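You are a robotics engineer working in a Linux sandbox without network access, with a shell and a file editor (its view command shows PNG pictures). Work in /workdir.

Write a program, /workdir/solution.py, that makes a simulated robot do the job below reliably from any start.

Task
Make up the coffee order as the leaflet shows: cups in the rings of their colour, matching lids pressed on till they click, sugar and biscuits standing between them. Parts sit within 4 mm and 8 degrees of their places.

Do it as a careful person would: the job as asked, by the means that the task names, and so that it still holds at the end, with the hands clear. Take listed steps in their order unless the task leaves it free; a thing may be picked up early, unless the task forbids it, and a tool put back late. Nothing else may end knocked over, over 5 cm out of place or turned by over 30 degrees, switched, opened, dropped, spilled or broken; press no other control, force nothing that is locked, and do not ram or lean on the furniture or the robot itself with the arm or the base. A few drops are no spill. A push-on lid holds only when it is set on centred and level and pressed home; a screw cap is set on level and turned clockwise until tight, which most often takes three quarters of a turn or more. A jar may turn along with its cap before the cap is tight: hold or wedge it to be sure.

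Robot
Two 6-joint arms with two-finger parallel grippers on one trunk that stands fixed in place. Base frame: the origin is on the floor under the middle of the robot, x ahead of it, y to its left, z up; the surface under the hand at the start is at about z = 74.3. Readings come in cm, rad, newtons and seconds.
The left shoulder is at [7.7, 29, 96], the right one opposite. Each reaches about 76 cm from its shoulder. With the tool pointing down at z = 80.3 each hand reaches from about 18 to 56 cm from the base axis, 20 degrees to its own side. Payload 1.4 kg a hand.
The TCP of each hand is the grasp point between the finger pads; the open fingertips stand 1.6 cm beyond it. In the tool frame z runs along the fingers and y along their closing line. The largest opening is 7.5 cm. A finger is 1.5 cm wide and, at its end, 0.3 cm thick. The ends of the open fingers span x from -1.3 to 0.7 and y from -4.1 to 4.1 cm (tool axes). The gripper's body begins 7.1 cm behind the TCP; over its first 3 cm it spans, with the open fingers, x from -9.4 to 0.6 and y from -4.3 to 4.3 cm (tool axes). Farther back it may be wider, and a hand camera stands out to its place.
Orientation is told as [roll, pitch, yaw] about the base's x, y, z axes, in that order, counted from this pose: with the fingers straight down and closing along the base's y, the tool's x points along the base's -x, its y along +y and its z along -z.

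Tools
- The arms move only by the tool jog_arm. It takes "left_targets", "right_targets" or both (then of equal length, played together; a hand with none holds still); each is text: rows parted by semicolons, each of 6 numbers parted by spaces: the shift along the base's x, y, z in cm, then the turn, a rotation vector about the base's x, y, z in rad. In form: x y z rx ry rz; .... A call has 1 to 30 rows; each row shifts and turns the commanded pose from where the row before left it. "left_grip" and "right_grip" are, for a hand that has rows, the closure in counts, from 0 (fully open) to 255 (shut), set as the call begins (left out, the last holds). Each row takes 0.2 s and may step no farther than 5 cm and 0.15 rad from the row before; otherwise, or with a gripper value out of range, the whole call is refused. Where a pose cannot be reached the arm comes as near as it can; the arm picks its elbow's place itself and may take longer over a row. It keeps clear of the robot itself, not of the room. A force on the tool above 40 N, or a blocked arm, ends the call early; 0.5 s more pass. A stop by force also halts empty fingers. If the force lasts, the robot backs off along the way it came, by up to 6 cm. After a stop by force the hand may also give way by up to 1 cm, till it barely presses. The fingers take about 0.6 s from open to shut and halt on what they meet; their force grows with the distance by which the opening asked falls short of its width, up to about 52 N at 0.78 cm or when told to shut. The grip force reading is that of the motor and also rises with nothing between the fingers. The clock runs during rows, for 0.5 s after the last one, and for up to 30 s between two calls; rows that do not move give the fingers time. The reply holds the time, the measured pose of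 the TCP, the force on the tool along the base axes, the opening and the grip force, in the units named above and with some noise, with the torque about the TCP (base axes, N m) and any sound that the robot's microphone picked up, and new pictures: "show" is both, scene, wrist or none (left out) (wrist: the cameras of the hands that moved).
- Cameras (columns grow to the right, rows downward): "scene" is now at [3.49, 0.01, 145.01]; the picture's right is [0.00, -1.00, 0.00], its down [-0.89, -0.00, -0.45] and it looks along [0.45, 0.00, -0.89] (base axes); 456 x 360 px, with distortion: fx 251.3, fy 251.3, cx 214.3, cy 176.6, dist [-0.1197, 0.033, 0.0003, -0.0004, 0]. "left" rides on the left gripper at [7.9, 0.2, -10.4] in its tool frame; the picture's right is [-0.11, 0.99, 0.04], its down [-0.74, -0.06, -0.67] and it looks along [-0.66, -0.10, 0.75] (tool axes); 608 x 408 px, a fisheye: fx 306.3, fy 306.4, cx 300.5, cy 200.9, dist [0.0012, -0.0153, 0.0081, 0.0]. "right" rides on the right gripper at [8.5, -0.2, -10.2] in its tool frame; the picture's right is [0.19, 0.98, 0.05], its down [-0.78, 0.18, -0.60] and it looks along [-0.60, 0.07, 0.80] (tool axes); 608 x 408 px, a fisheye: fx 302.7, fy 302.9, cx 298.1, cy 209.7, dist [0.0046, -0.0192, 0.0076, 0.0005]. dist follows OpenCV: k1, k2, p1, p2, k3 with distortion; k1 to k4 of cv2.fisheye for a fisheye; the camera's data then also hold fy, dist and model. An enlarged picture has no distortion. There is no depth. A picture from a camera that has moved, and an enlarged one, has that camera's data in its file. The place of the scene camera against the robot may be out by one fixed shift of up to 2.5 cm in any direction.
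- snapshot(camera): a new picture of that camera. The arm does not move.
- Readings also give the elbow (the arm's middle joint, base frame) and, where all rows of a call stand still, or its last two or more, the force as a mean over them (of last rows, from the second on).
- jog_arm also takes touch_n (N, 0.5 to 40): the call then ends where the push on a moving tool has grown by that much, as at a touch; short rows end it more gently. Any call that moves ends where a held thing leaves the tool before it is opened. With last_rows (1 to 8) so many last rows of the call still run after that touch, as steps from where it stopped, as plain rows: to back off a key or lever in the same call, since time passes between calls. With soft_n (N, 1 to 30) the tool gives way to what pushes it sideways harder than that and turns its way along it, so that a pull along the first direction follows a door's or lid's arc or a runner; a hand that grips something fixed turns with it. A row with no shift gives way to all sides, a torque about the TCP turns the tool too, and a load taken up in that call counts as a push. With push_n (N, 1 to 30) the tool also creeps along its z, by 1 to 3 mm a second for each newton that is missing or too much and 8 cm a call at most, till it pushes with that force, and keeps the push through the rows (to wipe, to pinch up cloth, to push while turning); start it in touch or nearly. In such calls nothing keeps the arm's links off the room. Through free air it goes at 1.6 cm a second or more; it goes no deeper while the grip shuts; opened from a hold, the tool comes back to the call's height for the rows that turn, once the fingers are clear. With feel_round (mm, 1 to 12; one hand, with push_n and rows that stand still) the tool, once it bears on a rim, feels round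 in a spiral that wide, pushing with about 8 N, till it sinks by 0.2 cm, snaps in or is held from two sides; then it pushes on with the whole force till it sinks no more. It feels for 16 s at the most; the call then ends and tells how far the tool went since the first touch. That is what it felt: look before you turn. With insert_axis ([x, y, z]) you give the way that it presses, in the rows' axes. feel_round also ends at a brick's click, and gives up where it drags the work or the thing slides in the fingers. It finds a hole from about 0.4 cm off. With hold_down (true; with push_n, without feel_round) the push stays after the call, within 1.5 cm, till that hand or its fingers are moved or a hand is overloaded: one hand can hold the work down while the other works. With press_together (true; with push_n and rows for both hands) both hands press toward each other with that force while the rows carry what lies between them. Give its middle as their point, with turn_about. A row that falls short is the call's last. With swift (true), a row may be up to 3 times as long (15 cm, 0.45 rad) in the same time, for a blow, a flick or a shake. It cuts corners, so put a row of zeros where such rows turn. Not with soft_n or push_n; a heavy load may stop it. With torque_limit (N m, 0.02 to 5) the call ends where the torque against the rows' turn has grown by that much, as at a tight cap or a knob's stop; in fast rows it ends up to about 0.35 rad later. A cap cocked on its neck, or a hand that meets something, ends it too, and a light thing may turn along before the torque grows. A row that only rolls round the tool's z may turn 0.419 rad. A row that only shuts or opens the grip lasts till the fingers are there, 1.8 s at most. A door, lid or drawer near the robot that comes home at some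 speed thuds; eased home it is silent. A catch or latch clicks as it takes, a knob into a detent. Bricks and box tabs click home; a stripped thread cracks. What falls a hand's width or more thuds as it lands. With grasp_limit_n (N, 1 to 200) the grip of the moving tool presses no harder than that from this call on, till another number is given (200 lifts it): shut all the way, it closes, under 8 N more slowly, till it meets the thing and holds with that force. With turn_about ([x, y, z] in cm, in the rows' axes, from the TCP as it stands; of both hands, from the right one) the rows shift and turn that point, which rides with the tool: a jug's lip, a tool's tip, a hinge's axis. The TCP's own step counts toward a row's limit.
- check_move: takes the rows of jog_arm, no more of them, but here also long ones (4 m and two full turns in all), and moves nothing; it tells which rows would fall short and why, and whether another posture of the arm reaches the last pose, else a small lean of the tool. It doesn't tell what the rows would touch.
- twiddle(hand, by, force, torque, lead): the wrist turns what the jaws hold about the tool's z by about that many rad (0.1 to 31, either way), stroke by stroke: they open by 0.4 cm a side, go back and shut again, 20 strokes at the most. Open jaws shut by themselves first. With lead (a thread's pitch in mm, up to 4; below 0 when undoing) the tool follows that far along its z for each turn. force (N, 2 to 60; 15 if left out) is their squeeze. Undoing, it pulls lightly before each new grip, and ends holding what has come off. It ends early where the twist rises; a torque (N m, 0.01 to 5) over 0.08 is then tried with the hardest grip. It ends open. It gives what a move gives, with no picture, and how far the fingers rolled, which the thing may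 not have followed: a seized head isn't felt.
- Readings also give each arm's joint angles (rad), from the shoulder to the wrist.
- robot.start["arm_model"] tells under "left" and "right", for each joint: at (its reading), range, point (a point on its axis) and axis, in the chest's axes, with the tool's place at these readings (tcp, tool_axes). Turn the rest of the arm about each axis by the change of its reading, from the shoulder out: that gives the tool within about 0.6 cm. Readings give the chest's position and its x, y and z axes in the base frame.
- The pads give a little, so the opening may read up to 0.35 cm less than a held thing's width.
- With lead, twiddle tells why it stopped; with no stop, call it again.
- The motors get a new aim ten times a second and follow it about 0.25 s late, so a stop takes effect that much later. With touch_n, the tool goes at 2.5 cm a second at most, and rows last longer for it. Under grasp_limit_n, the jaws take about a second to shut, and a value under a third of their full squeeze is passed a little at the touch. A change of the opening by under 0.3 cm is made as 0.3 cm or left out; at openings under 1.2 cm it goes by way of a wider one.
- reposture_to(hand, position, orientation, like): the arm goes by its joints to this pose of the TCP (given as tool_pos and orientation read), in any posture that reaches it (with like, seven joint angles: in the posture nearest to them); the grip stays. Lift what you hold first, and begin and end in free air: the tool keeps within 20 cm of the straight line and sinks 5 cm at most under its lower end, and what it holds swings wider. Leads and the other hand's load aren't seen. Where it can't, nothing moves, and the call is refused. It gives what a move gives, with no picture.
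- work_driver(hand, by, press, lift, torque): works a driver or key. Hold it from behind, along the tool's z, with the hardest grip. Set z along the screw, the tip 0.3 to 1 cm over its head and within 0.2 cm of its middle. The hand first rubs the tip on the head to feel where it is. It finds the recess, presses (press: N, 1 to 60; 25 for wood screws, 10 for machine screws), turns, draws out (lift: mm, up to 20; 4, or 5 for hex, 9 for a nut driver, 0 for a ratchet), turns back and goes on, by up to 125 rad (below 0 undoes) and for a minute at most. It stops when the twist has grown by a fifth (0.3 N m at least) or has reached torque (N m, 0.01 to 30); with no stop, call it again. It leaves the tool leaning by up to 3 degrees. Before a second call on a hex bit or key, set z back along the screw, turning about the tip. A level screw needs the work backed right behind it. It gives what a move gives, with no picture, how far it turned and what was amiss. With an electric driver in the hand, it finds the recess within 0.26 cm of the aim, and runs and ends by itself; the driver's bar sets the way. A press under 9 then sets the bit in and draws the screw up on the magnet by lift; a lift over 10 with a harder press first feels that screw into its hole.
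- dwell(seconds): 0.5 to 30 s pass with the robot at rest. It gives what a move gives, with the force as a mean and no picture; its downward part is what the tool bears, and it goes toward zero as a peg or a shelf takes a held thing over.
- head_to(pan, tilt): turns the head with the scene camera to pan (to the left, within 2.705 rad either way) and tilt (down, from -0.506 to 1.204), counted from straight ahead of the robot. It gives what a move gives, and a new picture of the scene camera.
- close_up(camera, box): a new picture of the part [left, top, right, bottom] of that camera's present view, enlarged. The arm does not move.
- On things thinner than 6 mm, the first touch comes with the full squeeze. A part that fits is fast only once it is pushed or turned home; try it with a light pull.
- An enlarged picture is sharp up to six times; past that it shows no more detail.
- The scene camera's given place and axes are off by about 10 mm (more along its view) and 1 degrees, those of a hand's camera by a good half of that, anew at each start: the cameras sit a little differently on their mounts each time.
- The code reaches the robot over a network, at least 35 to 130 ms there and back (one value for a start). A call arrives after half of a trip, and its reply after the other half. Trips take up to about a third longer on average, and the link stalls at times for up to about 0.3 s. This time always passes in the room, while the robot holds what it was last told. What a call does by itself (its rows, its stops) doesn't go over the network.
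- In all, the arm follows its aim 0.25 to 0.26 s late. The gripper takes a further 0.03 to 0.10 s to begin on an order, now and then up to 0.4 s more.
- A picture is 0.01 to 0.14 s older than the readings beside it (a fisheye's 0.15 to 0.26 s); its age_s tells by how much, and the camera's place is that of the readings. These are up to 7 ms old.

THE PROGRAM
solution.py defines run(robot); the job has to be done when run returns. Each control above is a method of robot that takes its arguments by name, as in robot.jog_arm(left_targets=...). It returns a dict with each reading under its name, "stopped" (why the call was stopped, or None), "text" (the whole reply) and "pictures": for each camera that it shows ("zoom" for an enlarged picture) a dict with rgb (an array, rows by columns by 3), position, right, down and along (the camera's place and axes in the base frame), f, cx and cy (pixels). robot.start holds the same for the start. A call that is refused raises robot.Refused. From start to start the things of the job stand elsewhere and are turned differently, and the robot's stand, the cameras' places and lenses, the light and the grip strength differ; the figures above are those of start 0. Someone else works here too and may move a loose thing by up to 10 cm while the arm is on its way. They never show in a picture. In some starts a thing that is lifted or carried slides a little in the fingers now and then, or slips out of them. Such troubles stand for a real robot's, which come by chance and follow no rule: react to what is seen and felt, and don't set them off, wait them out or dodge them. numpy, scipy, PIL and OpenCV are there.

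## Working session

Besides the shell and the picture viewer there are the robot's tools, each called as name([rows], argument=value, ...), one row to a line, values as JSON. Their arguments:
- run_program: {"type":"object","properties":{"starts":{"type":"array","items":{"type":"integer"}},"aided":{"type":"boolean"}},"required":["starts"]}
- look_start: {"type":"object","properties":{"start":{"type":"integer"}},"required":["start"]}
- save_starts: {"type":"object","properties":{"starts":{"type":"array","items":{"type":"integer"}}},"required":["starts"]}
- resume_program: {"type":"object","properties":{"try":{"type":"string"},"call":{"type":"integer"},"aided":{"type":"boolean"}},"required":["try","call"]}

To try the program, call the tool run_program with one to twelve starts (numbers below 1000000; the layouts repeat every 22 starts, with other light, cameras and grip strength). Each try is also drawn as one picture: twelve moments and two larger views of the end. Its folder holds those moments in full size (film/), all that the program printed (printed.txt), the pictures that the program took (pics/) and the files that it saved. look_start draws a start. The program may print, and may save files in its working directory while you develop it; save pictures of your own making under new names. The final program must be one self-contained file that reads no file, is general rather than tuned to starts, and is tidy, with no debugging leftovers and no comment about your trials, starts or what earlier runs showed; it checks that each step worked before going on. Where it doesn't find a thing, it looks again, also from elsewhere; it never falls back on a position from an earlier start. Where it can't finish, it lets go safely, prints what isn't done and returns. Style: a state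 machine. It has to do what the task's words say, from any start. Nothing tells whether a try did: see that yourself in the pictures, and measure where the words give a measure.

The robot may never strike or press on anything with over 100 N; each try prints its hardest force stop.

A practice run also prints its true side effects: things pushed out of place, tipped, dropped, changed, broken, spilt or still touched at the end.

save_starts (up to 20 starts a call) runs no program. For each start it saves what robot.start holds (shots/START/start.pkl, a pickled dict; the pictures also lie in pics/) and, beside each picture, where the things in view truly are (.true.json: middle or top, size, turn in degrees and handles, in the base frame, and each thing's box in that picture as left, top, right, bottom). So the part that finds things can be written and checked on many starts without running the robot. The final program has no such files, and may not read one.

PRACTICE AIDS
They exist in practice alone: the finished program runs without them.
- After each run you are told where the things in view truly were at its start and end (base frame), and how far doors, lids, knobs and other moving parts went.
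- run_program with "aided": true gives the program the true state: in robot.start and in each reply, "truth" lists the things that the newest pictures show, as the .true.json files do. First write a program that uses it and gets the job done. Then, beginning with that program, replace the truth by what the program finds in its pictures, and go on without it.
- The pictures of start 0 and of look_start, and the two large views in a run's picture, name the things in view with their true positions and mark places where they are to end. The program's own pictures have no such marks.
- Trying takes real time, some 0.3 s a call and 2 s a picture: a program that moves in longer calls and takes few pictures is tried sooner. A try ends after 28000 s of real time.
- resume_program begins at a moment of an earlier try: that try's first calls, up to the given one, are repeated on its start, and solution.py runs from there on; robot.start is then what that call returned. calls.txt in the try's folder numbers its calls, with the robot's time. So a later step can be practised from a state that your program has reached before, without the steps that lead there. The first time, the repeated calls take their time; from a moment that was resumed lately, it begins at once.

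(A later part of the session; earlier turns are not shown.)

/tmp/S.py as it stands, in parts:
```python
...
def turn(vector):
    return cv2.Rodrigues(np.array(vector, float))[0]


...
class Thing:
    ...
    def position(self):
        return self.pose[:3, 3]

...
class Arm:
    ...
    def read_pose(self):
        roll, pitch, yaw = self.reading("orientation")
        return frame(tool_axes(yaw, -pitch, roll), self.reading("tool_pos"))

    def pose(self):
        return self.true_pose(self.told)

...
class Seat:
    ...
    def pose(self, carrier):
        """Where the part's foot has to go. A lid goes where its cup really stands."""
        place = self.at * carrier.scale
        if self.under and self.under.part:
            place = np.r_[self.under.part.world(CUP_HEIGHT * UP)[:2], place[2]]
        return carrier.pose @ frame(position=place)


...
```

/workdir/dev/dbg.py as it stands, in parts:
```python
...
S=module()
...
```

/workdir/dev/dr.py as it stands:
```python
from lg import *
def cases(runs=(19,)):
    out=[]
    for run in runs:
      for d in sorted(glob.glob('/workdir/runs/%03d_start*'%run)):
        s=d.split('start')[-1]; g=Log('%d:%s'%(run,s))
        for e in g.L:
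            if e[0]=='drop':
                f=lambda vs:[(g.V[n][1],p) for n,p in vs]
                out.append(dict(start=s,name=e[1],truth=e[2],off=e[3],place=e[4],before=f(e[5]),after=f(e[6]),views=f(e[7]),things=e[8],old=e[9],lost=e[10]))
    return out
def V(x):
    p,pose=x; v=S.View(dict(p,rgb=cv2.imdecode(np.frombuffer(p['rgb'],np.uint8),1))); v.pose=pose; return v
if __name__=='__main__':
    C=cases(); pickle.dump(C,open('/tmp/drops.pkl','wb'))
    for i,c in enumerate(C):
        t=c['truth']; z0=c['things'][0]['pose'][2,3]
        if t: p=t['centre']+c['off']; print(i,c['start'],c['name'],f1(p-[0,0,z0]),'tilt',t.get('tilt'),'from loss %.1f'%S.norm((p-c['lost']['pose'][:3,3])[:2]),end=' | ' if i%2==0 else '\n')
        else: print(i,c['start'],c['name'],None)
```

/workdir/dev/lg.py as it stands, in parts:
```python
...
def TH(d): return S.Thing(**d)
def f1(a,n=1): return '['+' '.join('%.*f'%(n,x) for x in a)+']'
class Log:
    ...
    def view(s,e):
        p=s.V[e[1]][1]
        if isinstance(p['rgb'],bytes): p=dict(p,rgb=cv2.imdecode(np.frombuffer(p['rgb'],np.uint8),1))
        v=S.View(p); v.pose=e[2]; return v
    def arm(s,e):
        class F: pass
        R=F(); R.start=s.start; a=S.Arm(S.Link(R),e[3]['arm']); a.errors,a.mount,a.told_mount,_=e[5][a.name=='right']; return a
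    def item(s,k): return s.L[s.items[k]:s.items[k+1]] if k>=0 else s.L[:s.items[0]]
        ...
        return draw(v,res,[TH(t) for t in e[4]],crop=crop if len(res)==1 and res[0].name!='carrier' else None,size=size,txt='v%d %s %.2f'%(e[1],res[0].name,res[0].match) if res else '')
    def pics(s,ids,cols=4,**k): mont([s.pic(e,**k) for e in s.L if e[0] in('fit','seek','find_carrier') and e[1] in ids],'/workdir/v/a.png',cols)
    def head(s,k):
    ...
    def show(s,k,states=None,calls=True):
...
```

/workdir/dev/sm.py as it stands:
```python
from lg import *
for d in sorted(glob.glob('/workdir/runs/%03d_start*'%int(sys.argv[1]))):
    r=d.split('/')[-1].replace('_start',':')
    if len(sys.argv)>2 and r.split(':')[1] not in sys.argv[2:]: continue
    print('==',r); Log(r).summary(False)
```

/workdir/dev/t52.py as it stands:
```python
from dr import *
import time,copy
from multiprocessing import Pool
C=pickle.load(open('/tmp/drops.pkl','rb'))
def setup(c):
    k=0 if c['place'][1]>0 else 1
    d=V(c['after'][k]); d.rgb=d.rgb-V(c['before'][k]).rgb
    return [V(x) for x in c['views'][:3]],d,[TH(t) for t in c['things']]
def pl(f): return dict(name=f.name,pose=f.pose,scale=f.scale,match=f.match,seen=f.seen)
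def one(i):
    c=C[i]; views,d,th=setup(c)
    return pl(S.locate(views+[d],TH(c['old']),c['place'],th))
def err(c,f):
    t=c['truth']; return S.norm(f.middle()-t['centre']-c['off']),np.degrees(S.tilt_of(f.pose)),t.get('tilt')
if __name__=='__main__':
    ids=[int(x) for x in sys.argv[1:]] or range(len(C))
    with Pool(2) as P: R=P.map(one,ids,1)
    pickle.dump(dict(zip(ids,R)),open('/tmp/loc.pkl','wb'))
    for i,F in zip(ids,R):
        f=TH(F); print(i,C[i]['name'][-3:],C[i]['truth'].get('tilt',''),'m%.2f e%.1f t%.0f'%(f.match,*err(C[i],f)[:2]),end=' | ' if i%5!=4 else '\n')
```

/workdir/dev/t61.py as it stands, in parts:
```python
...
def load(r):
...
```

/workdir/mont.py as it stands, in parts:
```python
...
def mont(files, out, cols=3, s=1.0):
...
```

run_program(starts=[95,198,199,200,201,202,203,204,205,206,207], aided=true)

```text
start 95: the program ran to its end; ended at 1149 s after 876 calls; force stops 0; side effects: none; picture: runs/023_start95/film.png
truly, at the start (base frame, cm): cup carrier middle [33.3, 4.8, 75.2], turned -177.0 degrees; black piccolo cup middle [21.8, 23.5, 76.8], turned -96.0 degrees; black piccolo cup middle [36.4, 20.4, 76.8], turned -83.0 degrees; white piccolo cup middle [29.4, -17.5, 76.8], turned -80.0 degrees; white piccolo cup middle [37.9, -16.8, 76.8], turned -120.0 degrees; wrapped biscuit middle [52.6, 25.4, 77.9], turned 76.0 degrees; sugar stick middle [54.0, 31.2, 78.0]; wrapped biscuit middle [47.4, -26.0, 77.9], turned 75.0 degrees; sugar stick middle [45.9, -31.8, 78.0]; black piccolo lid middle [31.6, 36.1, 74.5], turned -142.0 degrees; black piccolo lid middle [44.2, 33.3, 74.5], turned -65.0 degrees; white piccolo lid middle [26.0, -31.3, 74.5], turned -13.0 degrees; white piccolo lid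 middle [34.9, -34.8, 74.5], turned 41.0 degrees; sugar caddy middle [53.3, 28.1, 75.0], turned -104.0 degrees; leaflet middle [66.2, 0.4, 87.9], turned -100.0 degrees; sugar caddy middle [46.7, -28.7, 75.0], turned -105.0 degrees
truly, at the end (base frame, cm): cup carrier middle [33.6, 4.9, 75.1], turned -178.0 degrees; black piccolo cup middle [41.6, 0.5, 77.1], turned 164.0 degrees; black piccolo cup middle [41.3, 9.8, 77.1], turned -96.0 degrees; white piccolo cup middle [25.6, 9.4, 77.1], turned -39.0 degrees; white piccolo cup middle [26.0, 0.2, 77.1], turned -73.0 degrees; wrapped biscuit middle [33.8, -1.4, 77.7], turned 2.0 degrees; sugar stick middle [33.7, 2.7, 77.7]; wrapped biscuit middle [33.4, 11.1, 77.7], turned -178.0 degrees; sugar stick middle [33.5, 7.3, 77.4]; black piccolo lid middle [41.6, 0.5, 80.6], turned 131.0 degrees; black piccolo lid middle [41.3, 9.8, 80.6], turned -106.0 degrees; white piccolo lid middle [25.6, 9.4, 80.6], turned 120.0 degrees; white piccolo lid middle [26.0, 0.2, 80.6], turned 108.0 degrees; sugar caddy middle [46.7, -28.7, 75.0], turned -105.0 degrees
The order is made up.
calls 876 views 381 real 2092 cpu 81

start 198: the program ran to its end; ended at 972 s after 756 calls; force stops 0; side effects: none; picture: runs/023_start198/film.png
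truly, at the start (base frame, cm): cup carrier middle [36.4, -2.5, 75.8], turned -16.0 degrees; black piccolo cup middle [26.2, 21.5, 77.4], turned -111.0 degrees; black piccolo cup middle [38.2, 18.6, 77.4], turned -131.0 degrees; white piccolo cup middle [30.1, -21.4, 77.4], turned -76.0 degrees; white piccolo cup middle [40.7, -23.2, 77.4], turned -111.0 degrees; wrapped biscuit middle [55.5, 23.0, 78.6], turned 103.0 degrees; sugar stick middle [54.1, 29.0, 78.7]; wrapped biscuit middle [54.0, -27.8, 78.6], turned 73.0 degrees; sugar stick middle [53.1, -33.9, 78.7]; black piccolo lid middle [34.5, 34.2, 75.1], turned -78.0 degrees; black piccolo lid middle [45.3, 30.6, 75.1], turned -50.0 degrees; white piccolo lid middle [25.1, -34.5, 75.1], turned -20.0 degrees; white piccolo lid middle [36.5, -37.2, 75.1], turned 7.0 degrees; sugar caddy middle [54.8, 25.8, 75.6], turned -77.0 degrees; sugar caddy middle [53.6, -30.7, 75.6], turned -99.0 degrees; leaflet middle [67.3, -2.8, 87.7], turned -99.0 degrees
truly, at the end (base frame, cm): cup carrier middle [36.7, -2.5, 75.8], turned -16.0 degrees; black piccolo cup middle [27.9, -5.0, 77.9], turned -121.0 degrees; black piccolo cup middle [30.4, 4.0, 77.9], turned -170.0 degrees; white piccolo cup middle [45.5, -0.3, 77.9], turned -78.0 degrees; white piccolo cup middle [43.2, -9.2, 77.9], turned -90.0 degrees; wrapped biscuit middle [35.1, -8.6, 78.4], turned -15.0 degrees; sugar stick middle [36.1, -4.6, 78.5]; wrapped biscuit middle [38.4, 3.5, 78.4], turned 164.0 degrees; sugar stick middle [37.3, -0.5, 78.5]; black piccolo lid middle [27.9, -5.0, 81.3], turned -149.0 degrees; black piccolo lid middle [30.4, 4.0, 81.3], turned -100.0 degrees; white piccolo lid middle [43.2, -9.2, 81.3], turned 96.0 degrees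; white piccolo lid middle [45.5, -0.3, 81.3], turned 58.0 degrees; sugar caddy middle [53.5, -30.7, 75.6], turned -98.0 degrees
The order is made up.
calls 756 views 317 real 1724 cpu 78

start 199: the program ran to its end; ended at 908 s after 634 calls; force stops 0; side effects: none; picture: runs/023_start199/film.png
truly, at the start (base frame, cm): cup carrier middle [46.8, 9.0, 74.6], turned -96.0 degrees; black piccolo cup middle [32.0, 23.4, 76.1], turned -79.0 degrees; black piccolo cup middle [46.7, 28.8, 76.1], turned -94.0 degrees; white piccolo cup middle [32.3, -15.5, 76.1], turned -87.0 degrees; white piccolo cup middle [39.5, -18.3, 76.1], turned -111.0 degrees; wrapped biscuit middle [60.5, 31.5, 77.1], turned 132.0 degrees; sugar stick middle [56.6, 35.7, 77.2]; wrapped biscuit middle [61.7, -10.7, 77.1], turned 96.0 degrees; sugar stick middle [62.3, -16.3, 77.2]; black piccolo lid middle [32.7, 36.3, 73.9], turned -48.0 degrees; black piccolo lid middle [46.5, 38.6, 73.9], turned -71.0 degrees; white piccolo lid middle [40.4, -27.8, 73.9], turned -25.0 degrees; white piccolo lid middle [50.1, -28.4, 73.9], turned 67.0 degrees; sugar caddy middle [58.7, 33.4, 74.4], turned -48.0 degrees
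truly, at the end (base frame, cm): cup carrier middle [47.2, 9.1, 74.6], turned -96.0 degrees; black piccolo cup middle [52.4, 16.0, 76.4], turned -59.0 degrees; black piccolo cup middle [43.7, 17.0, 76.4], turned -121.0 degrees; white piccolo cup middle [50.9, 1.2, 76.4], turned -69.0 degrees; white piccolo cup middle [42.2, 2.2, 76.4], turned -98.0 degrees; wrapped biscuit middle [53.1, 8.4, 76.9], turned 85.0 degrees; sugar stick middle [49.2, 8.9, 77.0]; wrapped biscuit middle [41.4, 9.7, 76.9], turned 85.0 degrees; sugar stick middle [45.2, 9.3, 77.0]; black piccolo lid middle [52.4, 16.0, 79.7], turned -76.0 degrees; black piccolo lid middle [43.7, 17.0, 79.7], turned -105.0 degrees; white piccolo lid middle [50.9, 1.2, 79.7], turned 6.0 degrees; white piccolo lid middle [42.2, 2.2, 79.7], turned 99.0 degrees
The order is made up.
calls 634 views 250 real 1482 cpu 74

start 200: the program ran to its end; ended at 977 s after 662 calls; force stops 0; side effects: none; picture: runs/023_start200/film.png
truly, at the start (base frame, cm): cup carrier middle [41.7, 6.3, 74.6], turned 90.0 degrees; black piccolo cup middle [30.7, 27.8, 76.1], turned 67.0 degrees; black piccolo cup middle [45.8, 25.5, 76.1], turned -69.0 degrees; white piccolo cup middle [40.6, -13.7, 76.1], turned -80.0 degrees; white piccolo cup middle [49.0, -13.6, 76.1], turned -92.0 degrees; wrapped biscuit middle [58.5, 28.5, 77.1], turned 115.0 degrees; sugar stick middle [56.2, 33.6, 77.2]; wrapped biscuit middle [63.5, -13.1, 77.1], turned 88.0 degrees; sugar stick middle [63.3, -18.7, 77.2]; black piccolo lid middle [33.1, 39.9, 74.0], turned -65.0 degrees; black piccolo lid middle [51.1, 45.0, 74.0], turned -62.0 degrees; white piccolo lid middle [40.9, -24.9, 74.0], turned -52.0 degrees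; white piccolo lid middle [55.6, -27.4, 74.0], turned 100.0 degrees; sugar caddy middle [57.4, 30.9, 74.4], turned -65.0 degrees; leaflet middle [76.5, 6.4, 85.8], turned -84.0 degrees
truly, at the end (base frame, cm): cup carrier middle [42.1, 6.3, 74.6], turned 90.0 degrees; black piccolo cup middle [46.4, -1.0, 76.5], turned 59.0 degrees; black piccolo cup middle [37.9, -1.1, 76.5], turned -99.0 degrees; white piccolo cup middle [46.4, 13.5, 76.5], turned -41.0 degrees; white piccolo cup middle [37.9, 13.6, 76.5], turned -55.0 degrees; wrapped biscuit middle [36.3, 6.3, 76.9], turned 91.0 degrees; sugar stick middle [43.9, 6.2, 77.0]; wrapped biscuit middle [47.8, 6.3, 76.9], turned 88.0 degrees; sugar stick middle [40.1, 6.4, 77.0]; black piccolo lid middle [46.4, -1.0, 79.6], turned -133.0 degrees; black piccolo lid middle [37.9, -1.1, 79.6], turned -127.0 degrees; white piccolo lid middle [37.9, 13.6, 79.6], turned -9.0 degrees; white piccolo lid middle [46.4, 13.5, 79.6], turned 137.0 degrees
The order is made up.
calls 662 views 266 real 1602 cpu 76

start 201: the program ran to its end; ended at 923 s after 665 calls; force stops 0; side effects: none; picture: runs/023_start201/film.png
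truly, at the start (base frame, cm): cup carrier middle [42.6, 0.1, 75.3], turned -175.0 degrees; black piccolo cup middle [36.1, 23.3, 76.8], turned -85.0 degrees; black piccolo cup middle [59.6, 15.6, 76.8], turned -60.0 degrees; white piccolo cup middle [31.6, -16.5, 76.8], turned -106.0 degrees; white piccolo cup middle [43.8, -19.2, 76.8], turned -37.0 degrees; wrapped biscuit middle [64.9, 26.1, 77.9], turned 86.0 degrees; sugar stick middle [65.1, 31.8, 78.0]; wrapped biscuit middle [66.2, -17.5, 77.9], turned 66.0 degrees; sugar stick middle [63.8, -22.7, 78.0]; black piccolo lid middle [41.4, 37.2, 74.6], turned 138.0 degrees; black piccolo lid middle [50.1, 27.3, 74.6], turned -92.0 degrees; white piccolo lid middle [39.4, -34.4, 74.6], turned -22.0 degrees; white piccolo lid middle [56.0, -32.3, 74.6], turned 60.0 degrees; sugar caddy middle [65.0, 28.8, 75.1], turned -92.0 degrees
truly, at the end (base frame, cm): cup carrier middle [42.8, 0.2, 75.3], turned -176.0 degrees; black piccolo cup middle [50.0, 5.0, 77.2], turned -108.0 degrees; black piccolo cup middle [50.6, -3.7, 77.2], turned -73.0 degrees; white piccolo cup middle [35.2, 4.2, 77.2], turned -92.0 degrees; white piccolo cup middle [35.9, -4.7, 77.2], turned -8.0 degrees; wrapped biscuit middle [42.5, 6.1, 77.7], turned 4.0 degrees; sugar stick middle [43.1, -1.8, 77.8]; wrapped biscuit middle [43.3, -5.8, 77.7], turned -176.0 degrees; sugar stick middle [42.7, 2.2, 77.8]; black piccolo lid middle [50.6, -3.7, 80.5], turned 92.0 degrees; black piccolo lid middle [50.0, 5.0, 80.5], turned -121.0 degrees; white piccolo lid middle [35.2, 4.2, 80.5], turned 44.0 degrees; white piccolo lid middle [35.9, -4.7, 80.5], turned 100.0 degrees
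The order is made up.
calls 665 views 274 real 1560 cpu 75

start 202: the program ran to its end; ended at 1018 s after 692 calls; force stops 0; side effects: none; picture: runs/023_start202/film.png
truly, at the start (base frame, cm): cup carrier middle [33.3, 2.5, 75.9], turned -115.0 degrees; black piccolo cup middle [31.3, 21.9, 77.5], turned -101.0 degrees; black piccolo cup middle [39.0, 22.6, 77.5], turned -105.0 degrees; white piccolo cup middle [24.7, -18.9, 77.5], turned 180.0 degrees; white piccolo cup middle [49.6, -16.5, 77.5], turned -111.0 degrees; wrapped biscuit middle [52.6, 22.5, 78.6], turned 108.0 degrees; sugar stick middle [50.6, 28.1, 78.7]; wrapped biscuit middle [52.8, -26.4, 78.6], turned 111.0 degrees; sugar stick middle [54.8, -31.9, 78.7]; black piccolo lid middle [31.3, 34.6, 75.2], turned -51.0 degrees; black piccolo lid middle [42.8, 34.0, 75.2], turned -155.0 degrees; white piccolo lid middle [23.8, -35.2, 75.2], turned 24.0 degrees; white piccolo lid middle [38.3, -27.7, 75.2], turned -6.0 degrees; sugar caddy middle [51.7, 25.1, 75.7], turned -70.0 degrees; sugar caddy middle [53.8, -29.0, 75.7], turned -69.0 degrees; leaflet middle [66.1, -1.1, 86.8], turned -88.0 degrees
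truly, at the end (base frame, cm): cup carrier middle [33.7, 2.6, 75.9], turned -116.0 degrees; black piccolo cup middle [32.9, 11.6, 77.9], turned -96.0 degrees; black piccolo cup middle [41.1, 7.7, 77.9], turned -128.0 degrees; white piccolo cup middle [26.2, -2.5, 77.9], turned -179.0 degrees; white piccolo cup middle [34.6, -6.4, 77.9], turned -84.0 degrees; wrapped biscuit middle [39.3, -0.3, 78.4], turned 64.0 degrees; sugar stick middle [35.6, 1.7, 78.5]; wrapped biscuit middle [28.1, 5.3, 78.4], turned 65.0 degrees; sugar stick middle [31.9, 3.5, 78.5]; black piccolo lid middle [32.9, 11.6, 81.3], turned -116.0 degrees; black piccolo lid middle [41.1, 7.7, 81.3], turned 163.0 degrees; white piccolo lid middle [34.6, -6.4, 81.3], turned 145.0 degrees; white piccolo lid middle [26.2, -2.5, 81.3], turned 42.0 degrees
The order is made up.
calls 692 views 273 real 1607 cpu 98

start 203: the program ran to its end; ended at 1055 s after 725 calls; force stops 0; side effects: none; picture: runs/023_start203/film.png
truly, at the start (base frame, cm): cup carrier middle [46.0, 8.2, 75.1], turned 92.0 degrees; black piccolo cup middle [28.5, 25.2, 76.6], turned -66.0 degrees; black piccolo cup middle [37.0, 26.6, 76.6], turned -77.0 degrees; white piccolo cup middle [40.6, -18.8, 76.6], turned -69.0 degrees; white piccolo cup middle [50.0, -12.4, 76.6], turned -80.0 degrees; wrapped biscuit middle [61.6, 31.4, 77.7], turned 80.0 degrees; sugar stick middle [62.6, 37.0, 77.8]; wrapped biscuit middle [59.8, -23.7, 77.7], turned 107.0 degrees; sugar stick middle [61.4, -29.1, 77.8]; black piccolo lid middle [31.6, 38.9, 74.4], turned -94.0 degrees; black piccolo lid middle [48.5, 27.6, 74.4], turned -22.0 degrees; white piccolo lid middle [35.7, -28.2, 74.4], turned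 22.0 degrees; white piccolo lid middle [51.4, -27.0, 74.4], turned 50.0 degrees
truly, at the end (base frame, cm): cup carrier middle [47.1, 8.8, 75.1], turned 91.0 degrees; black piccolo cup middle [51.7, 1.5, 77.0], turned -36.0 degrees; black piccolo cup middle [43.0, 1.2, 77.0], turned -114.0 degrees; white piccolo cup middle [42.7, 16.2, 77.0], turned -53.0 degrees; white piccolo cup middle [51.6, 16.1, 77.0], turned -57.0 degrees; wrapped biscuit middle [53.0, 8.8, 77.5], turned 92.0 degrees; sugar stick middle [49.2, 8.7, 77.6]; wrapped biscuit middle [41.2, 8.8, 77.5], turned 91.0 degrees; sugar stick middle [45.1, 8.7, 77.6]; black piccolo lid middle [43.0, 1.2, 80.2], turned -172.0 degrees; black piccolo lid middle [51.7, 1.5, 80.2], turned -43.0 degrees; white piccolo lid middle [51.6, 16.1, 80.2], turned 68.0 degrees; white piccolo lid middle [42.7, 16.2, 80.2], turned 100.0 degrees
The order is made up.
calls 725 views 289 real 1777 cpu 80

start 204: the program ran to its end; ended at 1179 s after 795 calls; force stops 0; side effects: none; picture: runs/023_start204/film.png
truly, at the start (base frame, cm): cup carrier middle [49.8, -3.7, 74.7], turned -97.0 degrees; black piccolo cup middle [42.2, 21.2, 76.2], turned -87.0 degrees; black piccolo cup middle [52.1, 15.0, 76.2], turned -85.0 degrees; white piccolo cup middle [29.6, -19.4, 76.2], turned -100.0 degrees; white piccolo cup middle [46.8, -23.7, 76.2], turned 148.0 degrees; wrapped biscuit middle [62.6, 19.8, 77.3], turned 110.0 degrees; sugar stick middle [61.1, 25.3, 77.4]; wrapped biscuit middle [55.3, -30.6, 77.3], turned 98.0 degrees; sugar stick middle [56.1, -36.2, 77.4]; black piccolo lid middle [34.2, 27.5, 74.1], turned -53.0 degrees; black piccolo lid middle [53.1, 26.7, 74.1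], turned -155.0 degrees; white piccolo lid middle [32.8, -30.2, 74.1], turned -38.0 degrees; white piccolo lid middle [45.0, -37.1, 74.1], turned 50.0 degrees; sugar caddy middle [55.7, -33.3, 74.5], turned -82.0 degrees; sugar caddy middle [61.9, 22.4, 74.5], turned -75.0 degrees; leaflet middle [75.2, -9.1, 87.3], turned -89.0 degrees
truly, at the end (base frame, cm): cup carrier middle [50.2, -3.6, 74.7], turned -97.0 degrees; black piccolo cup middle [55.5, 3.1, 76.6], turned -113.0 degrees; black piccolo cup middle [46.9, 4.2, 76.6], turned -111.0 degrees; white piccolo cup middle [44.9, -10.3, 76.6], turned -118.0 degrees; white piccolo cup middle [53.7, -11.5, 76.6], turned 156.0 degrees; wrapped biscuit middle [44.5, -2.9, 77.1], turned 83.0 degrees; sugar stick middle [52.1, -3.8, 77.2]; wrapped biscuit middle [55.9, -4.3, 77.1], turned 82.0 degrees; sugar stick middle [48.1, -3.3, 77.2]; black piccolo lid middle [46.9, 4.2, 79.8], turned -161.0 degrees; black piccolo lid middle [55.5, 3.1, 79.8], turned -178.0 degrees; white piccolo lid middle [44.9, -10.3, 79.8], turned -30.0 degrees; white piccolo lid middle [53.7, -11.5, 79.8], turned 80.0 degrees
The order is made up.
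calls 795 views 308 real 1882 cpu 107

start 205: the program ran to its end; ended at 957 s after 712 calls; force stops 0; side effects: none; picture: runs/023_start205/film.png
truly, at the start (base frame, cm): cup carrier middle [33.3, 4.8, 75.2], turned -177.0 degrees; black piccolo cup middle [21.8, 23.5, 76.8], turned -96.0 degrees; black piccolo cup middle [36.4, 20.4, 76.8], turned -83.0 degrees; white piccolo cup middle [29.4, -17.5, 76.8], turned -80.0 degrees; white piccolo cup middle [37.9, -16.8, 76.8], turned -120.0 degrees; wrapped biscuit middle [52.6, 25.4, 77.9], turned 76.0 degrees; sugar stick middle [54.1, 31.2, 78.0]; wrapped biscuit middle [47.4, -26.0, 77.9], turned 75.0 degrees; sugar stick middle [45.9, -31.8, 78.0]; black piccolo lid middle [31.6, 36.1, 74.5], turned -142.0 degrees; black piccolo lid middle [44.2, 33.3, 74.5], turned -65.0 degrees; white piccolo lid middle [25.9, -31.3, 74.5], turned -13.0 degrees; white piccolo lid middle [34.9, -34.8, 74.5], turned 41.0 degrees; sugar caddy middle [53.3, 28.1, 75.0], turned -104.0 degrees; leaflet middle [66.2, 0.4, 87.9], turned -100.0 degrees; sugar caddy middle [46.7, -28.7, 75.0], turned -105.0 degrees
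truly, at the end (base frame, cm): cup carrier middle [33.6, 4.9, 75.1], turned -178.0 degrees; black piccolo cup middle [41.5, 0.6, 77.1], turned 165.0 degrees; black piccolo cup middle [41.2, 9.7, 77.2], turned -98.0 degrees; white piccolo cup middle [25.7, 9.4, 77.1], turned -40.0 degrees; white piccolo cup middle [26.1, 0.2, 77.1], turned -71.0 degrees; wrapped biscuit middle [33.8, -1.2, 77.7], turned 2.0 degrees; sugar stick middle [33.6, 7.0, 77.8]; wrapped biscuit middle [33.4, 11.1, 77.7], turned -178.0 degrees; sugar stick middle [33.5, 2.8, 77.5]; black piccolo lid middle [41.5, 0.6, 80.6], turned 150.0 degrees; black piccolo lid middle [41.2, 9.7, 80.6], turned -124.0 degrees; white piccolo lid middle [26.1, 0.2, 80.6], turned 114.0 degrees; white piccolo lid middle [25.7, 9.4, 80.6], turned 122.0 degrees; sugar caddy middle [46.7, -28.7, 75.0], turned -104.0 degrees
The order is made up.
calls 712 views 289 real 1630 cpu 79

start 206: the program ran to its end; ended at 902 s after 660 calls; force stops 0; side effects: none; picture: runs/023_start206/film.png
truly, at the start (base frame, cm): cup carrier middle [39.1, 3.1, 74.7], turned -96.0 degrees; black piccolo cup middle [30.8, 25.0, 76.4], turned 127.0 degrees; black piccolo cup middle [44.4, 24.6, 76.4], turned -85.0 degrees; white piccolo cup middle [32.4, -16.3, 76.4], turned -65.0 degrees; white piccolo cup middle [41.7, -16.9, 76.4], turned -10.0 degrees; wrapped biscuit middle [56.0, 30.5, 77.6], turned -94.0 degrees; sugar stick middle [55.8, 36.9, 77.7]; wrapped biscuit middle [53.6, -19.0, 77.6], turned 88.0 degrees; sugar stick middle [54.1, -25.4, 77.7]; black piccolo lid middle [31.1, 38.7, 73.9], turned -22.0 degrees; black piccolo lid middle [45.4, 35.1, 73.9], turned -58.0 degrees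; white piccolo lid middle [27.4, -29.8, 73.9], turned 31.0 degrees; white piccolo lid middle [44.1, -33.7, 73.9], turned 52.0 degrees; sugar caddy middle [55.9, 33.5, 74.4], turned -88.0 degrees; sugar caddy middle [53.8, -22.0, 74.4], turned -86.0 degrees; leaflet middle [68.4, 3.0, 86.9], turned -90.0 degrees
truly, at the end (base frame, cm): cup carrier middle [39.4, 3.1, 74.6], turned -96.0 degrees; black piccolo cup middle [35.3, 11.9, 76.8], turned 123.0 degrees; black piccolo cup middle [45.3, 10.8, 76.8], turned -101.0 degrees; white piccolo cup middle [33.5, -4.9, 76.8], turned -58.0 degrees; white piccolo cup middle [43.4, -5.8, 76.8], turned 8.0 degrees; wrapped biscuit middle [45.9, 2.4, 77.3], turned -96.0 degrees; sugar stick middle [41.6, 2.9, 77.5]; wrapped biscuit middle [32.7, 3.7, 77.3], turned 84.0 degrees; sugar stick middle [37.2, 3.4, 77.5]; black piccolo lid middle [35.3, 11.9, 80.5], turned -96.0 degrees; black piccolo lid middle [45.3, 10.8, 80.5], turned -89.0 degrees; white piccolo lid middle [33.5, -4.9, 80.5], turned 119.0 degrees; white piccolo lid middle [43.4, -5.8, 80.5], turned 93.0 degrees
The order is made up.
calls 660 views 260 real 1465 cpu 72

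start 207: the program ran to its end; ended at 962 s after 648 calls; force stops 0; side effects: none; picture: runs/023_start207/film.png
truly, at the start (base frame, cm): cup carrier middle [37.1, 0.4, 74.9], turned 176.0 degrees; black piccolo cup middle [31.0, 26.3, 76.5], turned -24.0 degrees; black piccolo cup middle [43.2, 24.8, 76.5], turned -90.0 degrees; white piccolo cup middle [27.3, -18.0, 76.5], turned -87.0 degrees; white piccolo cup middle [44.4, -17.3, 76.5], turned -14.0 degrees; wrapped biscuit middle [53.6, 20.3, 77.6], turned -87.0 degrees; sugar stick middle [54.2, 26.2, 77.7]; wrapped biscuit middle [52.9, -20.9, 77.6], turned 117.0 degrees; sugar stick middle [55.6, -26.2, 77.7]; black piccolo lid middle [31.4, 34.6, 74.2], turned -48.0 degrees; black piccolo lid middle [52.0, 38.5, 74.2], turned -4.0 degrees; white piccolo lid middle [26.6, -26.9, 74.2], turned -9.0 degrees; white piccolo lid middle [36.1, -28.1, 74.2], turned 113.0 degrees; sugar caddy middle [54.2, -23.4, 74.7], turned -63.0 degrees; sugar caddy middle [53.9, 23.1, 74.7], turned -96.0 degrees; leaflet middle [70.2, 5.8, 85.9], turned -93.0 degrees
truly, at the end (base frame, cm): cup carrier middle [37.3, 0.5, 74.9], turned 176.0 degrees; black piccolo cup middle [45.4, 4.3, 76.9], turned -38.0 degrees; black piccolo cup middle [44.7, -4.8, 76.9], turned -128.0 degrees; white piccolo cup middle [29.4, -3.4, 76.9], turned -72.0 degrees; white piccolo cup middle [30.0, 5.8, 76.9], turned 25.0 degrees; wrapped biscuit middle [36.9, -5.5, 77.4], turned 176.0 degrees; sugar stick middle [37.4, 2.6, 77.5]; wrapped biscuit middle [37.8, 6.6, 77.4], turned 176.0 degrees; sugar stick middle [37.1, -1.6, 77.5]; black piccolo lid middle [45.4, 4.3, 80.2], turned -128.0 degrees;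 black piccolo lid middle [44.7, -4.8, 80.2], turned -52.0 degrees; white piccolo lid middle [29.4, -3.4, 80.2], turned -23.0 degrees; white piccolo lid middle [30.0, 5.8, 80.2], turned 164.0 degrees
The order is made up.
calls 648 views 256 real 1564 cpu 72
```

```bash
cd /workdir/dev && export OMP_NUM_THREADS=1 && cat /tmp/t52.out; python3 - <<'E'
from t52 import *
O=pickle.load(open('/tmp/loc_all_old.pkl','rb')); N=pickle.load(open('/tmp/loc.pkl','rb'))
for i in O:
    a,b=err(C[i],TH(O[i])),err(C[i],TH(N[i]))
    if abs(a[0]-b[0])>.3 or abs(a[1]-b[1])>10: print('diff',i,C[i]['name'],f1(a[:2]),f1(b[:2]),a[2])
E
python3 sm.py 23; python3 - <<'E'
from lg import *
for s in (95,205):
    g=Log('23:%d'%s); T=[e[4]['truth'] for e in g.L if e[0]=='call' and e[4].get('truth')][-1]
    print([t for t in T if 'stick' in t['name']])
E
```

```text
0 cup 38 m0.89 e0.4 t38 | 1 cup 0 m0.85 e0.0 t0 | 2 lid 12 m0.76 e0.1 t11 | 3 lid 180 m0.84 e0.2 t180 | 4 ick  m0.60 e4.0 t18
5 ick  m0.96 e0.2 t0 | 6 uit 0 m0.86 e0.0 t0 | 7 uit 0 m0.61 e1.0 t0 | 8 cup 83 m0.92 e0.1 t84 | 9 lid 34 m0.78 e0.1 t33
10 lid 34 m0.75 e0.4 t34 | 11 ick  m0.87 e0.2 t90 | 12 ick  m1.00 e0.2 t0 | 13 uit 0 m0.90 e0.1 t0 | 14 uit 90 m0.90 e0.1 t90
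15 cup 180 m0.84 e0.6 t180 | 16 lid 0 m0.65 e0.1 t0 | 17 lid 0 m0.69 e0.2 t0 | 18 ick  m0.92 e0.6 t90 | 19 ick  m1.00 e0.2 t0
20 uit 0 m0.89 e0.1 t0 | 21 uit 90 m0.92 e0.2 t90 | 22 cup 82 m0.75 e0.1 t82 | 23 lid 0 m0.65 e0.5 t0 | 24 lid 38 m0.68 e0.0 t37
25 ick  m1.00 e0.1 t12 | 26 ick  m1.00 e0.2 t90 | 27 uit 0 m0.89 e0.1 t0 | 28 uit 90 m0.57 e0.6 t90 | 29 cup 0 m0.86 e0.1 t0
30 lid 0 m0.73 e0.1 t2 | 31 lid 0 m0.73 e0.1 t2 | 32 ick  m1.00 e0.2 t90 | 33 ick  m0.95 e0.8 t0 | 34 uit 90 m0.85 e0.2 t90
35 uit 90 m0.84 e0.1 t90 | 36 cup 0 m0.87 e0.1 t0 | 37 lid 180 m0.86 e0.2 t180 | 38 lid 180 m0.90 e0.1 t180 | 39 ick  m0.96 e0.2 t0
40 ick  m0.89 e0.1 t90 | 41 uit 90 m0.89 e0.1 t90 | 42 uit 0 m0.88 e0.1 t0 | 43 cup 43 m0.80 e0.2 t43 | 44 lid 47 m0.71 e0.2 t47
45 ick  m1.00 e0.2 t0 | 46 ick  m0.95 e0.1 t0 | 47 uit 90 m0.75 e0.2 t90 | 48 uit 0 m0.73 e0.1 t0 | 49 cup 0 m0.88 e0.1 t0
50 cup 0 m0.87 e0.1 t0 | 51 lid 0 m0.64 e0.5 t0 | 52 lid 0 m0.70 e0.1 t2 | 53 ick  m0.99 e0.0 t0 | 54 ick  m0.95 e0.1 t0
55 uit 61 m0.74 e0.3 t62 | 56 uit 0 m0.69 e0.1 t0 | diff 4 sugar stick [6.2 0.0] [4.0 17.8] None
diff 16 white lid [0.5 0.0] [0.1 0.0] 0
diff 24 black lid [0.5 38.1] [0.0 37.5] 38
diff 30 white lid [0.6 0.0] [0.1 1.6] 0
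diff 31 white lid [0.3 180.0] [0.1 1.8] 0
diff 43 black cup [0.5 40.8] [0.2 43.3] 43
diff 51 white lid [0.3 180.0] [0.5 0.0] 0
diff 52 black lid [0.5 0.0] [0.1 2.4] 0
== 023:198
#9 c476 sugar stick r m2.0 t0 l20>20 agcmATmAATmAATmATIRC  
== 023:199
#7 c355 black lid l m1.8 t0 l20>20 aB  
== 023:200
#8 c402 sugar stick l m2.0 t0 l20>20 agcmAATmATIRC  
== 023:201
#8 c386 sugar stick l m1.4 t0 l34>34 agcmAAATIRC  
#9 c468 sugar stick r m1.3 t0 l38>38 agcmATmATIRC  
== 023:202
#0 c45 white cup r m2.0 t0 l20>20 agBt [(59, '9 (right hand): the held thing left the tool;')]  <m0.33 t82 [46 -18 77] T[50 -16 78]0> <m0.89 t0 [52 -16 77] T[50 -16 78]0>
== 023:203
#3 c175 black cup l m1.6 t0 l20>20 agcmAAAIRC  
#4 c237 white lid r m1.6 t0 l30>30 agcmAAImAIRC  
#8 c453 sugar stick r m1.6 t0 l30>30 agcmAAATIRC  
#9 c534 sugar stick l m1.6 t0 l30>30 agcmATmATIRC  
== 023:204
#1 c86 black cup l m1.6 t0 l30>30 agBt [(100, '11 (left hand): the held thing left the tool;')]  <m0.90 t0 [43 23 76] T[42 23 76]0>
#5 c250 black lid l m2.0 t0 l20>20 agcBt [(264, '8 (left hand): the held thing left the tool; ')]  <m0.86 t180 [43 28 74] T[42 28 74]180>
#6 c280 black lid l m1.6 t180 l0>90 agcmH  
#7 c298 black lid r m1.4 t86 l88>18 agcmAIR  
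#10 c428 white lid r m2.0 t0 l20>20 agcmAAAAIRC  
== 023:205
#6 c321 black lid l m2.0 t0 l20>20 aB  
#10 c481 sugar stick l m1.9 t0 l20>20 agcmATmATmAATIRC  
== 023:206
== 023:207
== 023:95
#3 c178 black cup l m1.2 t0 l0>0 agcmAAAAAAIRC  
#8 c459 sugar stick l m2.0 t0 l20>20 agcmAAATmAAATmAATIRC  
#9 c627 sugar stick r m1.9 t0 l20>20 agcmAAAATmAAATIRC  
[{'name': 'sugar stick', 'centre': [33.7, 2.7, 77.7], 'corners': [[33.6, 3.4, 77.2], [33.0, 2.9, 75.1], [33.8, 2.0, 74.2], [34.3, 2.6, 78.2]], 'top_z': 81.3}, {'name': 'sugar stick', 'centre': [33.5, 7.3, 77.4], 'corners': [[34.0, 7.9, 79.8], [33.0, 7.8, 80.7], [33.4, 6.4, 76.0], [34.4, 7.0, 74.3]], 'top_z': 80.8}]
[{'name': 'sugar stick', 'centre': [33.6, 7.0, 77.8], 'corners': [[33.5, 7.6, 76.2], [33.0, 7.2, 77.2], [33.7, 6.3, 75.1], [34.2, 6.7, 75.1]], 'top_z': 81.5}, {'name': 'sugar stick', 'centre': [33.5, 2.8, 77.5], 'corners': [[33.3, 3.7, 74.3], [32.9, 2.2, 80.9], [33.3, 1.8, 80.9], [34.2, 3.6, 74.4]], 'top_z': 81.1}]
```

View /workdir/runs/023_start95/film.png

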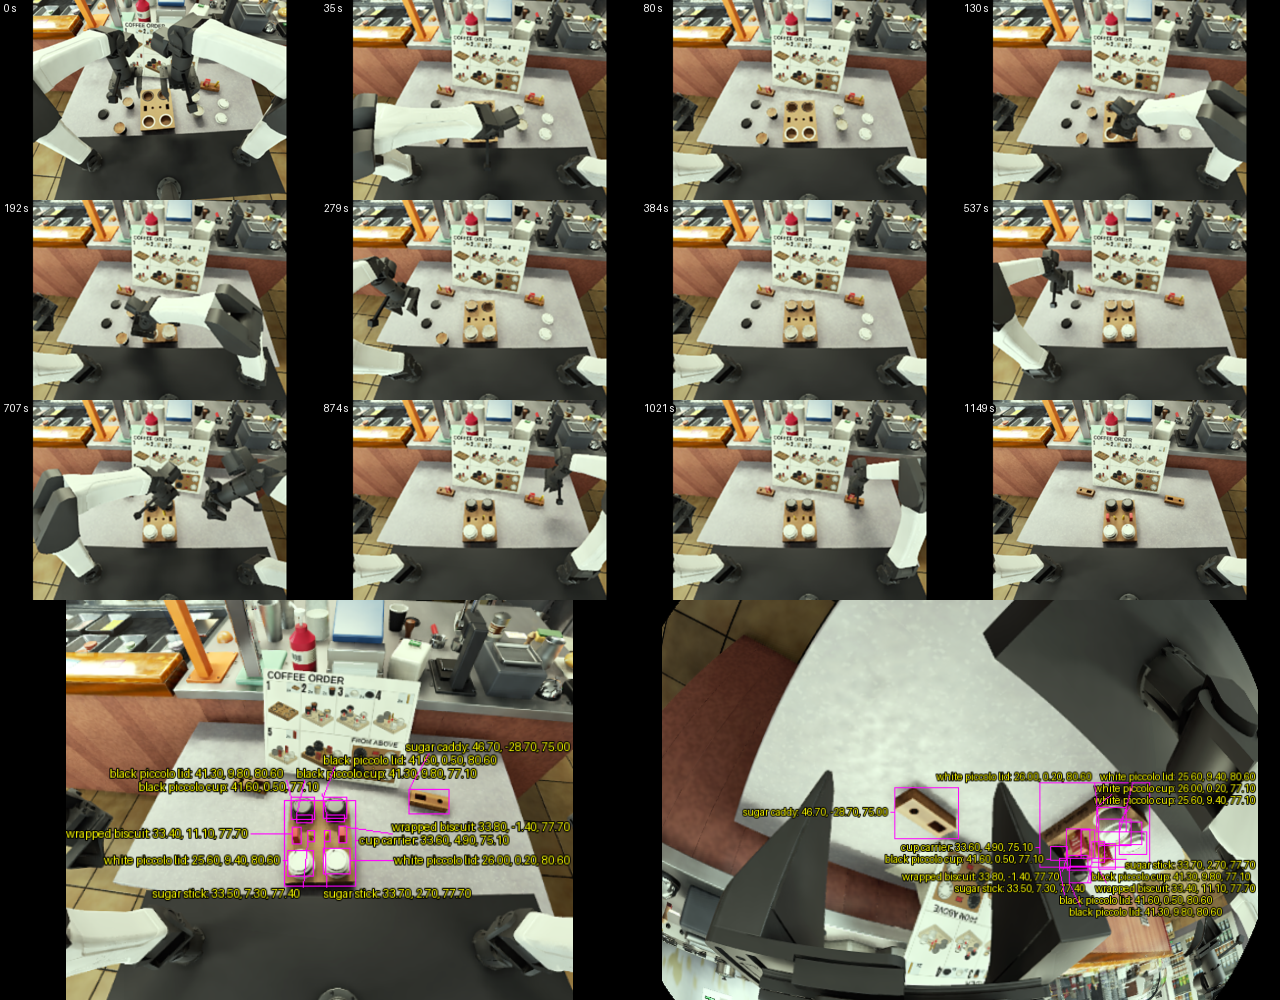

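```bash
cd /workdir/dev && export OMP_NUM_THREADS=1 && cat > t79.py <<'E'
from lg import *
g=Log(sys.argv[1]); k=int(sys.argv[2]); I=g.item(k); a=g.arm(I[0]); h=a.name; z0=I[0][4]['pose'][2,3]
for e in I:
    if e[0]=='state':
        st=e[2]
        if st=='survey': break
        print('\n'+st,end=': ')
    elif st=='approach': continue
    elif e[0]=='call' and h+'_targets' in e[3]:
        r=e[4]; a.link.readings=r; a.told=a.read_pose(); P=a.pose()[:3,3]
        T=[t for t in r.get('truth',[]) if 'stick' in t['name']]
        t=min(T,key=lambda t:S.norm(P[:2]-t['centre'][:2])) if T else None
        if st!='aim': print('%.2f'%(P[2]-z0),t and '(%.1f..%.1f)'%(2*t['centre'][2]-t['top_z'],t['top_z']),end=' ')
    elif e[0]=='print': print('lag%.2f'%e[2],end=' ')
    elif e[0] in('fit','seek') and 'stick' in e[3]['name']:
        f=TH(e[5]); print('<v%d m%.2f hang%.2f>'%(e[1],f.match,P[2]-f.position[2]),end=' ')
print()
E
python3 t79.py 23:95 8; python3 t79.py 23:205 10
```

```text
approach: 
grasp: 9.06 (74.3..81.7) 8.01 (74.3..81.7) 7.20 (74.3..81.7) 7.05 (74.3..81.7) 9.35 (75.5..83.1) 16.24 (82.6..90.0) <v168 m0.88 hang6.76> <v168 m0.88 hang6.76> <v168 m0.50 hang5.89> <v168 m0.88 hang6.76> 
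carry: 16.25 (82.5..90.1) 
measure: <v171 m0.74 hang6.77> <v171 m0.74 hang6.77> <v171 m0.76 hang6.72> <v171 m0.79 hang6.79> 
aim: <v177 m0.80 hang7.19> 
aim: <v183 m0.97 hang7.33> 
aim: <v189 m0.97 hang7.38> 
thread: 10.01 (76.4..83.8) lag0.27 17.02 (83.4..90.8) 
measure: <v199 m0.83 hang6.93> <v199 m0.83 hang6.93> <v199 m0.69 hang6.01> <v199 m0.99 hang7.34> 
aim: <v205 m0.97 hang7.26> 
aim: <v211 m0.95 hang7.32> 
aim: <v217 m0.94 hang7.32> 
thread: 9.95 (76.5..83.7) lag0.06 9.63 (76.2..83.4) lag0.30 16.87 (83.2..90.6) 
measure: <v229 m0.74 hang6.61> <v229 m0.74 hang6.61> <v229 m0.66 hang5.73> <v229 m0.26 hang7.19> 
aim: <v235 m0.79 hang7.12> 
aim: <v241 m0.84 hang7.11> 
thread: 9.58 (76.0..83.4) lag-0.06 9.22 (75.6..83.0) lag-0.06 8.97 (75.3..82.7) lag-0.21 
insert: 8.48 (74.8..82.2) 7.95 (74.3..81.7) 7.43 (74.0..81.2) 
release: 7.45 (74.1..81.3) 12.54 (74.1..81.3) 
check: <v254 m0.69 hang12.33> 14.00 (74.1..81.3) 

approach: 
grasp: 8.97 (74.3..81.7) 8.08 (74.3..81.7) 7.36 (74.3..81.7) 7.12 (74.3..81.7) 7.00 (74.2..81.8) 9.21 (76.5..83.9) 15.72 (82.9..90.5) <v179 m0.98 hang6.50> <v179 m0.98 hang6.50> <v179 m0.98 hang7.06> <v179 m1.00 hang6.50> 
carry: 16.30 (83.7..91.1) 
measure: <v182 m1.00 hang6.33> <v182 m1.00 hang6.33> <v182 m1.00 hang6.33> <v182 m1.00 hang6.33> 
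aim: <v188 m0.97 hang6.28> 
thread: 8.78 (76.0..83.6) lag0.12 15.47 (82.7..90.3) 
measure: <v198 m1.00 hang6.34> <v198 m1.00 hang6.34> <v198 m1.00 hang6.34> <v198 m1.00 hang6.34> 
aim: <v204 m0.95 hang6.40> 
thread: 8.99 (76.4..83.8) lag0.24 15.45 (82.7..90.3) 
measure: <v214 m1.00 hang6.30> <v214 m1.00 hang6.30> <v214 m1.00 hang6.30> <v214 m1.00 hang6.30> 
aim: <v220 m0.94 hang6.27> 
aim: <v226 m0.99 hang6.24> 
thread: 8.82 (76.2..83.6) lag0.03 8.50 (75.7..83.3) lag0.06 8.10 (75.3..82.9) lag0.06 
insert: 7.64 (75.0..82.4) 7.09 (74.3..81.9) 6.83 (74.2..81.6) 
release: 6.79 (74.1..81.5) 11.73 (74.1..81.5) 
check: <v239 m0.74 hang11.30> 13.89 (74.1..81.5) 
```

```bash
cd /workdir/dev && export OMP_NUM_THREADS=1 && cat > t80.py <<'E'
from lg import *
for run in sys.argv[1:]:
    g=Log(run); last={}; print('==',run)
    for k in range(len(g.items)-1):
        for e in g.item(k):
            if e[0]=='state': st=e[2]; nm=e[3]['part']['name']
            elif e[0]=='call' and e[4].get('truth'):
                T=e[4]['truth']; c=[t for t in T if t['name']=='cup carrier']
                if not c: continue
                for t in T:
                    if 'stick' in t['name']:
                        q=S.turn(-np.radians(c[0]['yaw'])*S.UP)@(np.array(t['centre'])-c[0]['centre'])
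                        if S.norm(q[:2])<3.5 and q[2]<2.9:
                            s=q[1]>0; v=np.r_[q,t['top_z']-c[0]['centre'][2]]
                            if s not in last or abs(v-last[s]).max()>.15: print(int(s),'#%d'%k,nm,st,e[1],e[4].get('t'),f1(v)); last[s]=v
E
python3 t80.py 23:95 23:205; python3 t79.py 23:205 9
```

```text
== 23:95
1 #8 sugar stick insert 616 851.8 [-0.0 2.1 2.5 6.1]
0 #9 sugar stick release 757 986.4 [0.1 -2.3 2.3 5.7]
== 23:205
1 #9 sugar stick insert 470 684.7 [0.1 2.1 2.7 6.1]
1 #9 sugar stick release 471 686.5 [0.1 2.1 2.4 6.0]
0 #10 sugar stick insert 592 798.0 [-0.1 -2.1 2.8 6.5]

approach: 
grasp: 8.95 (74.3..81.7) 8.05 (74.3..81.7) 7.28 (74.3..81.7) 7.06 (74.3..81.7) 9.46 (76.5..84.1) 16.04 (83.1..90.7) <v149 m1.00 hang6.59> <v149 m1.00 hang6.59> <v149 m1.00 hang6.77> <v149 m1.00 hang6.59> 
carry: 16.07 (83.2..90.8) 
measure: <v152 m0.99 hang6.50> <v152 m0.99 hang6.50> <v152 m0.99 hang6.49> <v152 m0.98 hang6.49> 
aim: <v158 m0.91 hang6.45> 
thread: 9.16 (76.5..83.9) lag0.03 8.68 (76.2..83.4) lag0.06 8.45 (76.1..83.1) lag-0.03 
insert: 8.08 (75.8..82.8) 7.67 (75.4..82.4) 6.52 (74.4..81.2) 
release: 6.52 (73.9..81.1) 11.39 (73.9..81.1) 
check: <v171 m0.95 hang11.30> 14.01 (73.9..81.1) 
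```

```bash
cd /workdir/dev && export OMP_NUM_THREADS=1 && python3 t79.py 23:95 9; cat > t81.py <<'E'
from lg import *
ims=[]
for run,k in (('23:95',9),('23:205',9)):
    g=Log(run); g.show(k,states=['insert'])
    ids=[e for e in g.item(k) if e[0]=='fit' and 'stick' in e[3]['name']]
    a,c=ids[-2],ids[-1]
    for n in (a[1],a[1]+1,c[1]-3,c[1]-2,c[1],c[1]+1):
        v=g.view((0,n,np.eye(4))); I=np.clip(v.rgb,0,255).astype(np.uint8)[...,::-1]; s=420/I.shape[0]; I=cv2.resize(I,None,fx=s,fy=s); w=I.shape[1]; I=I[:,max(0,w//2-140):w//2+140].copy(); cv2.putText(I,'v%d'%n,(3,14),0,.5,(0,255,255)); ims.append(I)
mont(ims,'/workdir/v/a.png',6)
E
python3 t81.py | cut -c1-150
```

```text
approach: 
grasp: 9.06 (74.3..81.7) 8.11 (74.3..81.7) 7.24 (74.3..81.7) 7.15 (74.3..81.7) 9.44 (76.4..84.0) 16.05 (83.0..90.6) <v262 m1.00 hang6.58> <v262 m1.00 hang6.58> <v262 m1.00 hang6.23> <v262 m1.00 hang6.58> 
carry: 16.07 (83.0..90.6) 
measure: <v265 m0.88 hang6.65> <v265 m0.88 hang6.65> <v265 m0.90 hang6.65> <v265 m0.88 hang6.65> 
aim: <v271 m0.87 hang6.58> 
aim: <v277 m0.91 hang6.58> 
aim: <v283 m0.85 hang6.59> 
aim: <v289 m0.88 hang6.57> 
thread: 9.21 (76.5..83.7) lag0.06 8.83 (76.2..83.4) lag0.09 15.46 (82.5..89.9) 
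measure: <v301 m0.92 hang6.51> <v301 m0.92 hang6.51> <v301 m0.93 hang6.51> <v301 m0.91 hang6.51> 
aim: <v306 m0.77 hang6.42> 
aim: <v312 m0.78 hang6.38> 
aim: <v318 m0.85 hang6.40> 
thread: 9.04 (76.4..83.6) lag0.06 8.79 (76.3..83.3) lag0.06 8.33 (76.1..82.9) lag0.00 
insert: 7.52 (75.8..83.0) 6.91 (75.1..82.3) 
release: 6.87 (74.0..80.8) 11.55 (74.0..80.8) 
check: <v331 m0.49 hang10.98> 13.89 (74.0..80.8) 
#9 call 627 sugar stick right merit 1.9 lean 20 at [45.3 -32.3] hd -9 -> [33.1 6.3] hd 50
-- insert
755 [-0.01 0.01 -0.50]  -> [33.27 6.81 7.52] F [-2 -3 2] w0.45 g15 T[33.5 7.1 79.4] 
756 [-0.00 0.01 -0.50]  -> [33.37 6.77 6.91] F [-3 -4 0] w0.59 g5 T[33.5 7.2 78.7] 
#9 call 421 sugar stick right merit 2.0 lean 20 at [45.4 -31.8] hd -3 -> [33.3 2.4] hd 50
-- insert
468 [-0.00 0.00 -0.50]  -> [33.63 2.74 8.08] F [-0 0 2] w1.10 g0 T[33.8 2.8 79.3] 
469 [-0.00 0.00 -0.50]  -> [33.76 2.93 7.67] F [0 0 -0] w1.10 g1 T[33.9 3.0 78.9] 
470 [-0.00 0.00 -0.50]  -> [33.35 2.49 6.52] F [1 1 1] w1.10 g1 T[33.6 2.8 77.8] 
```

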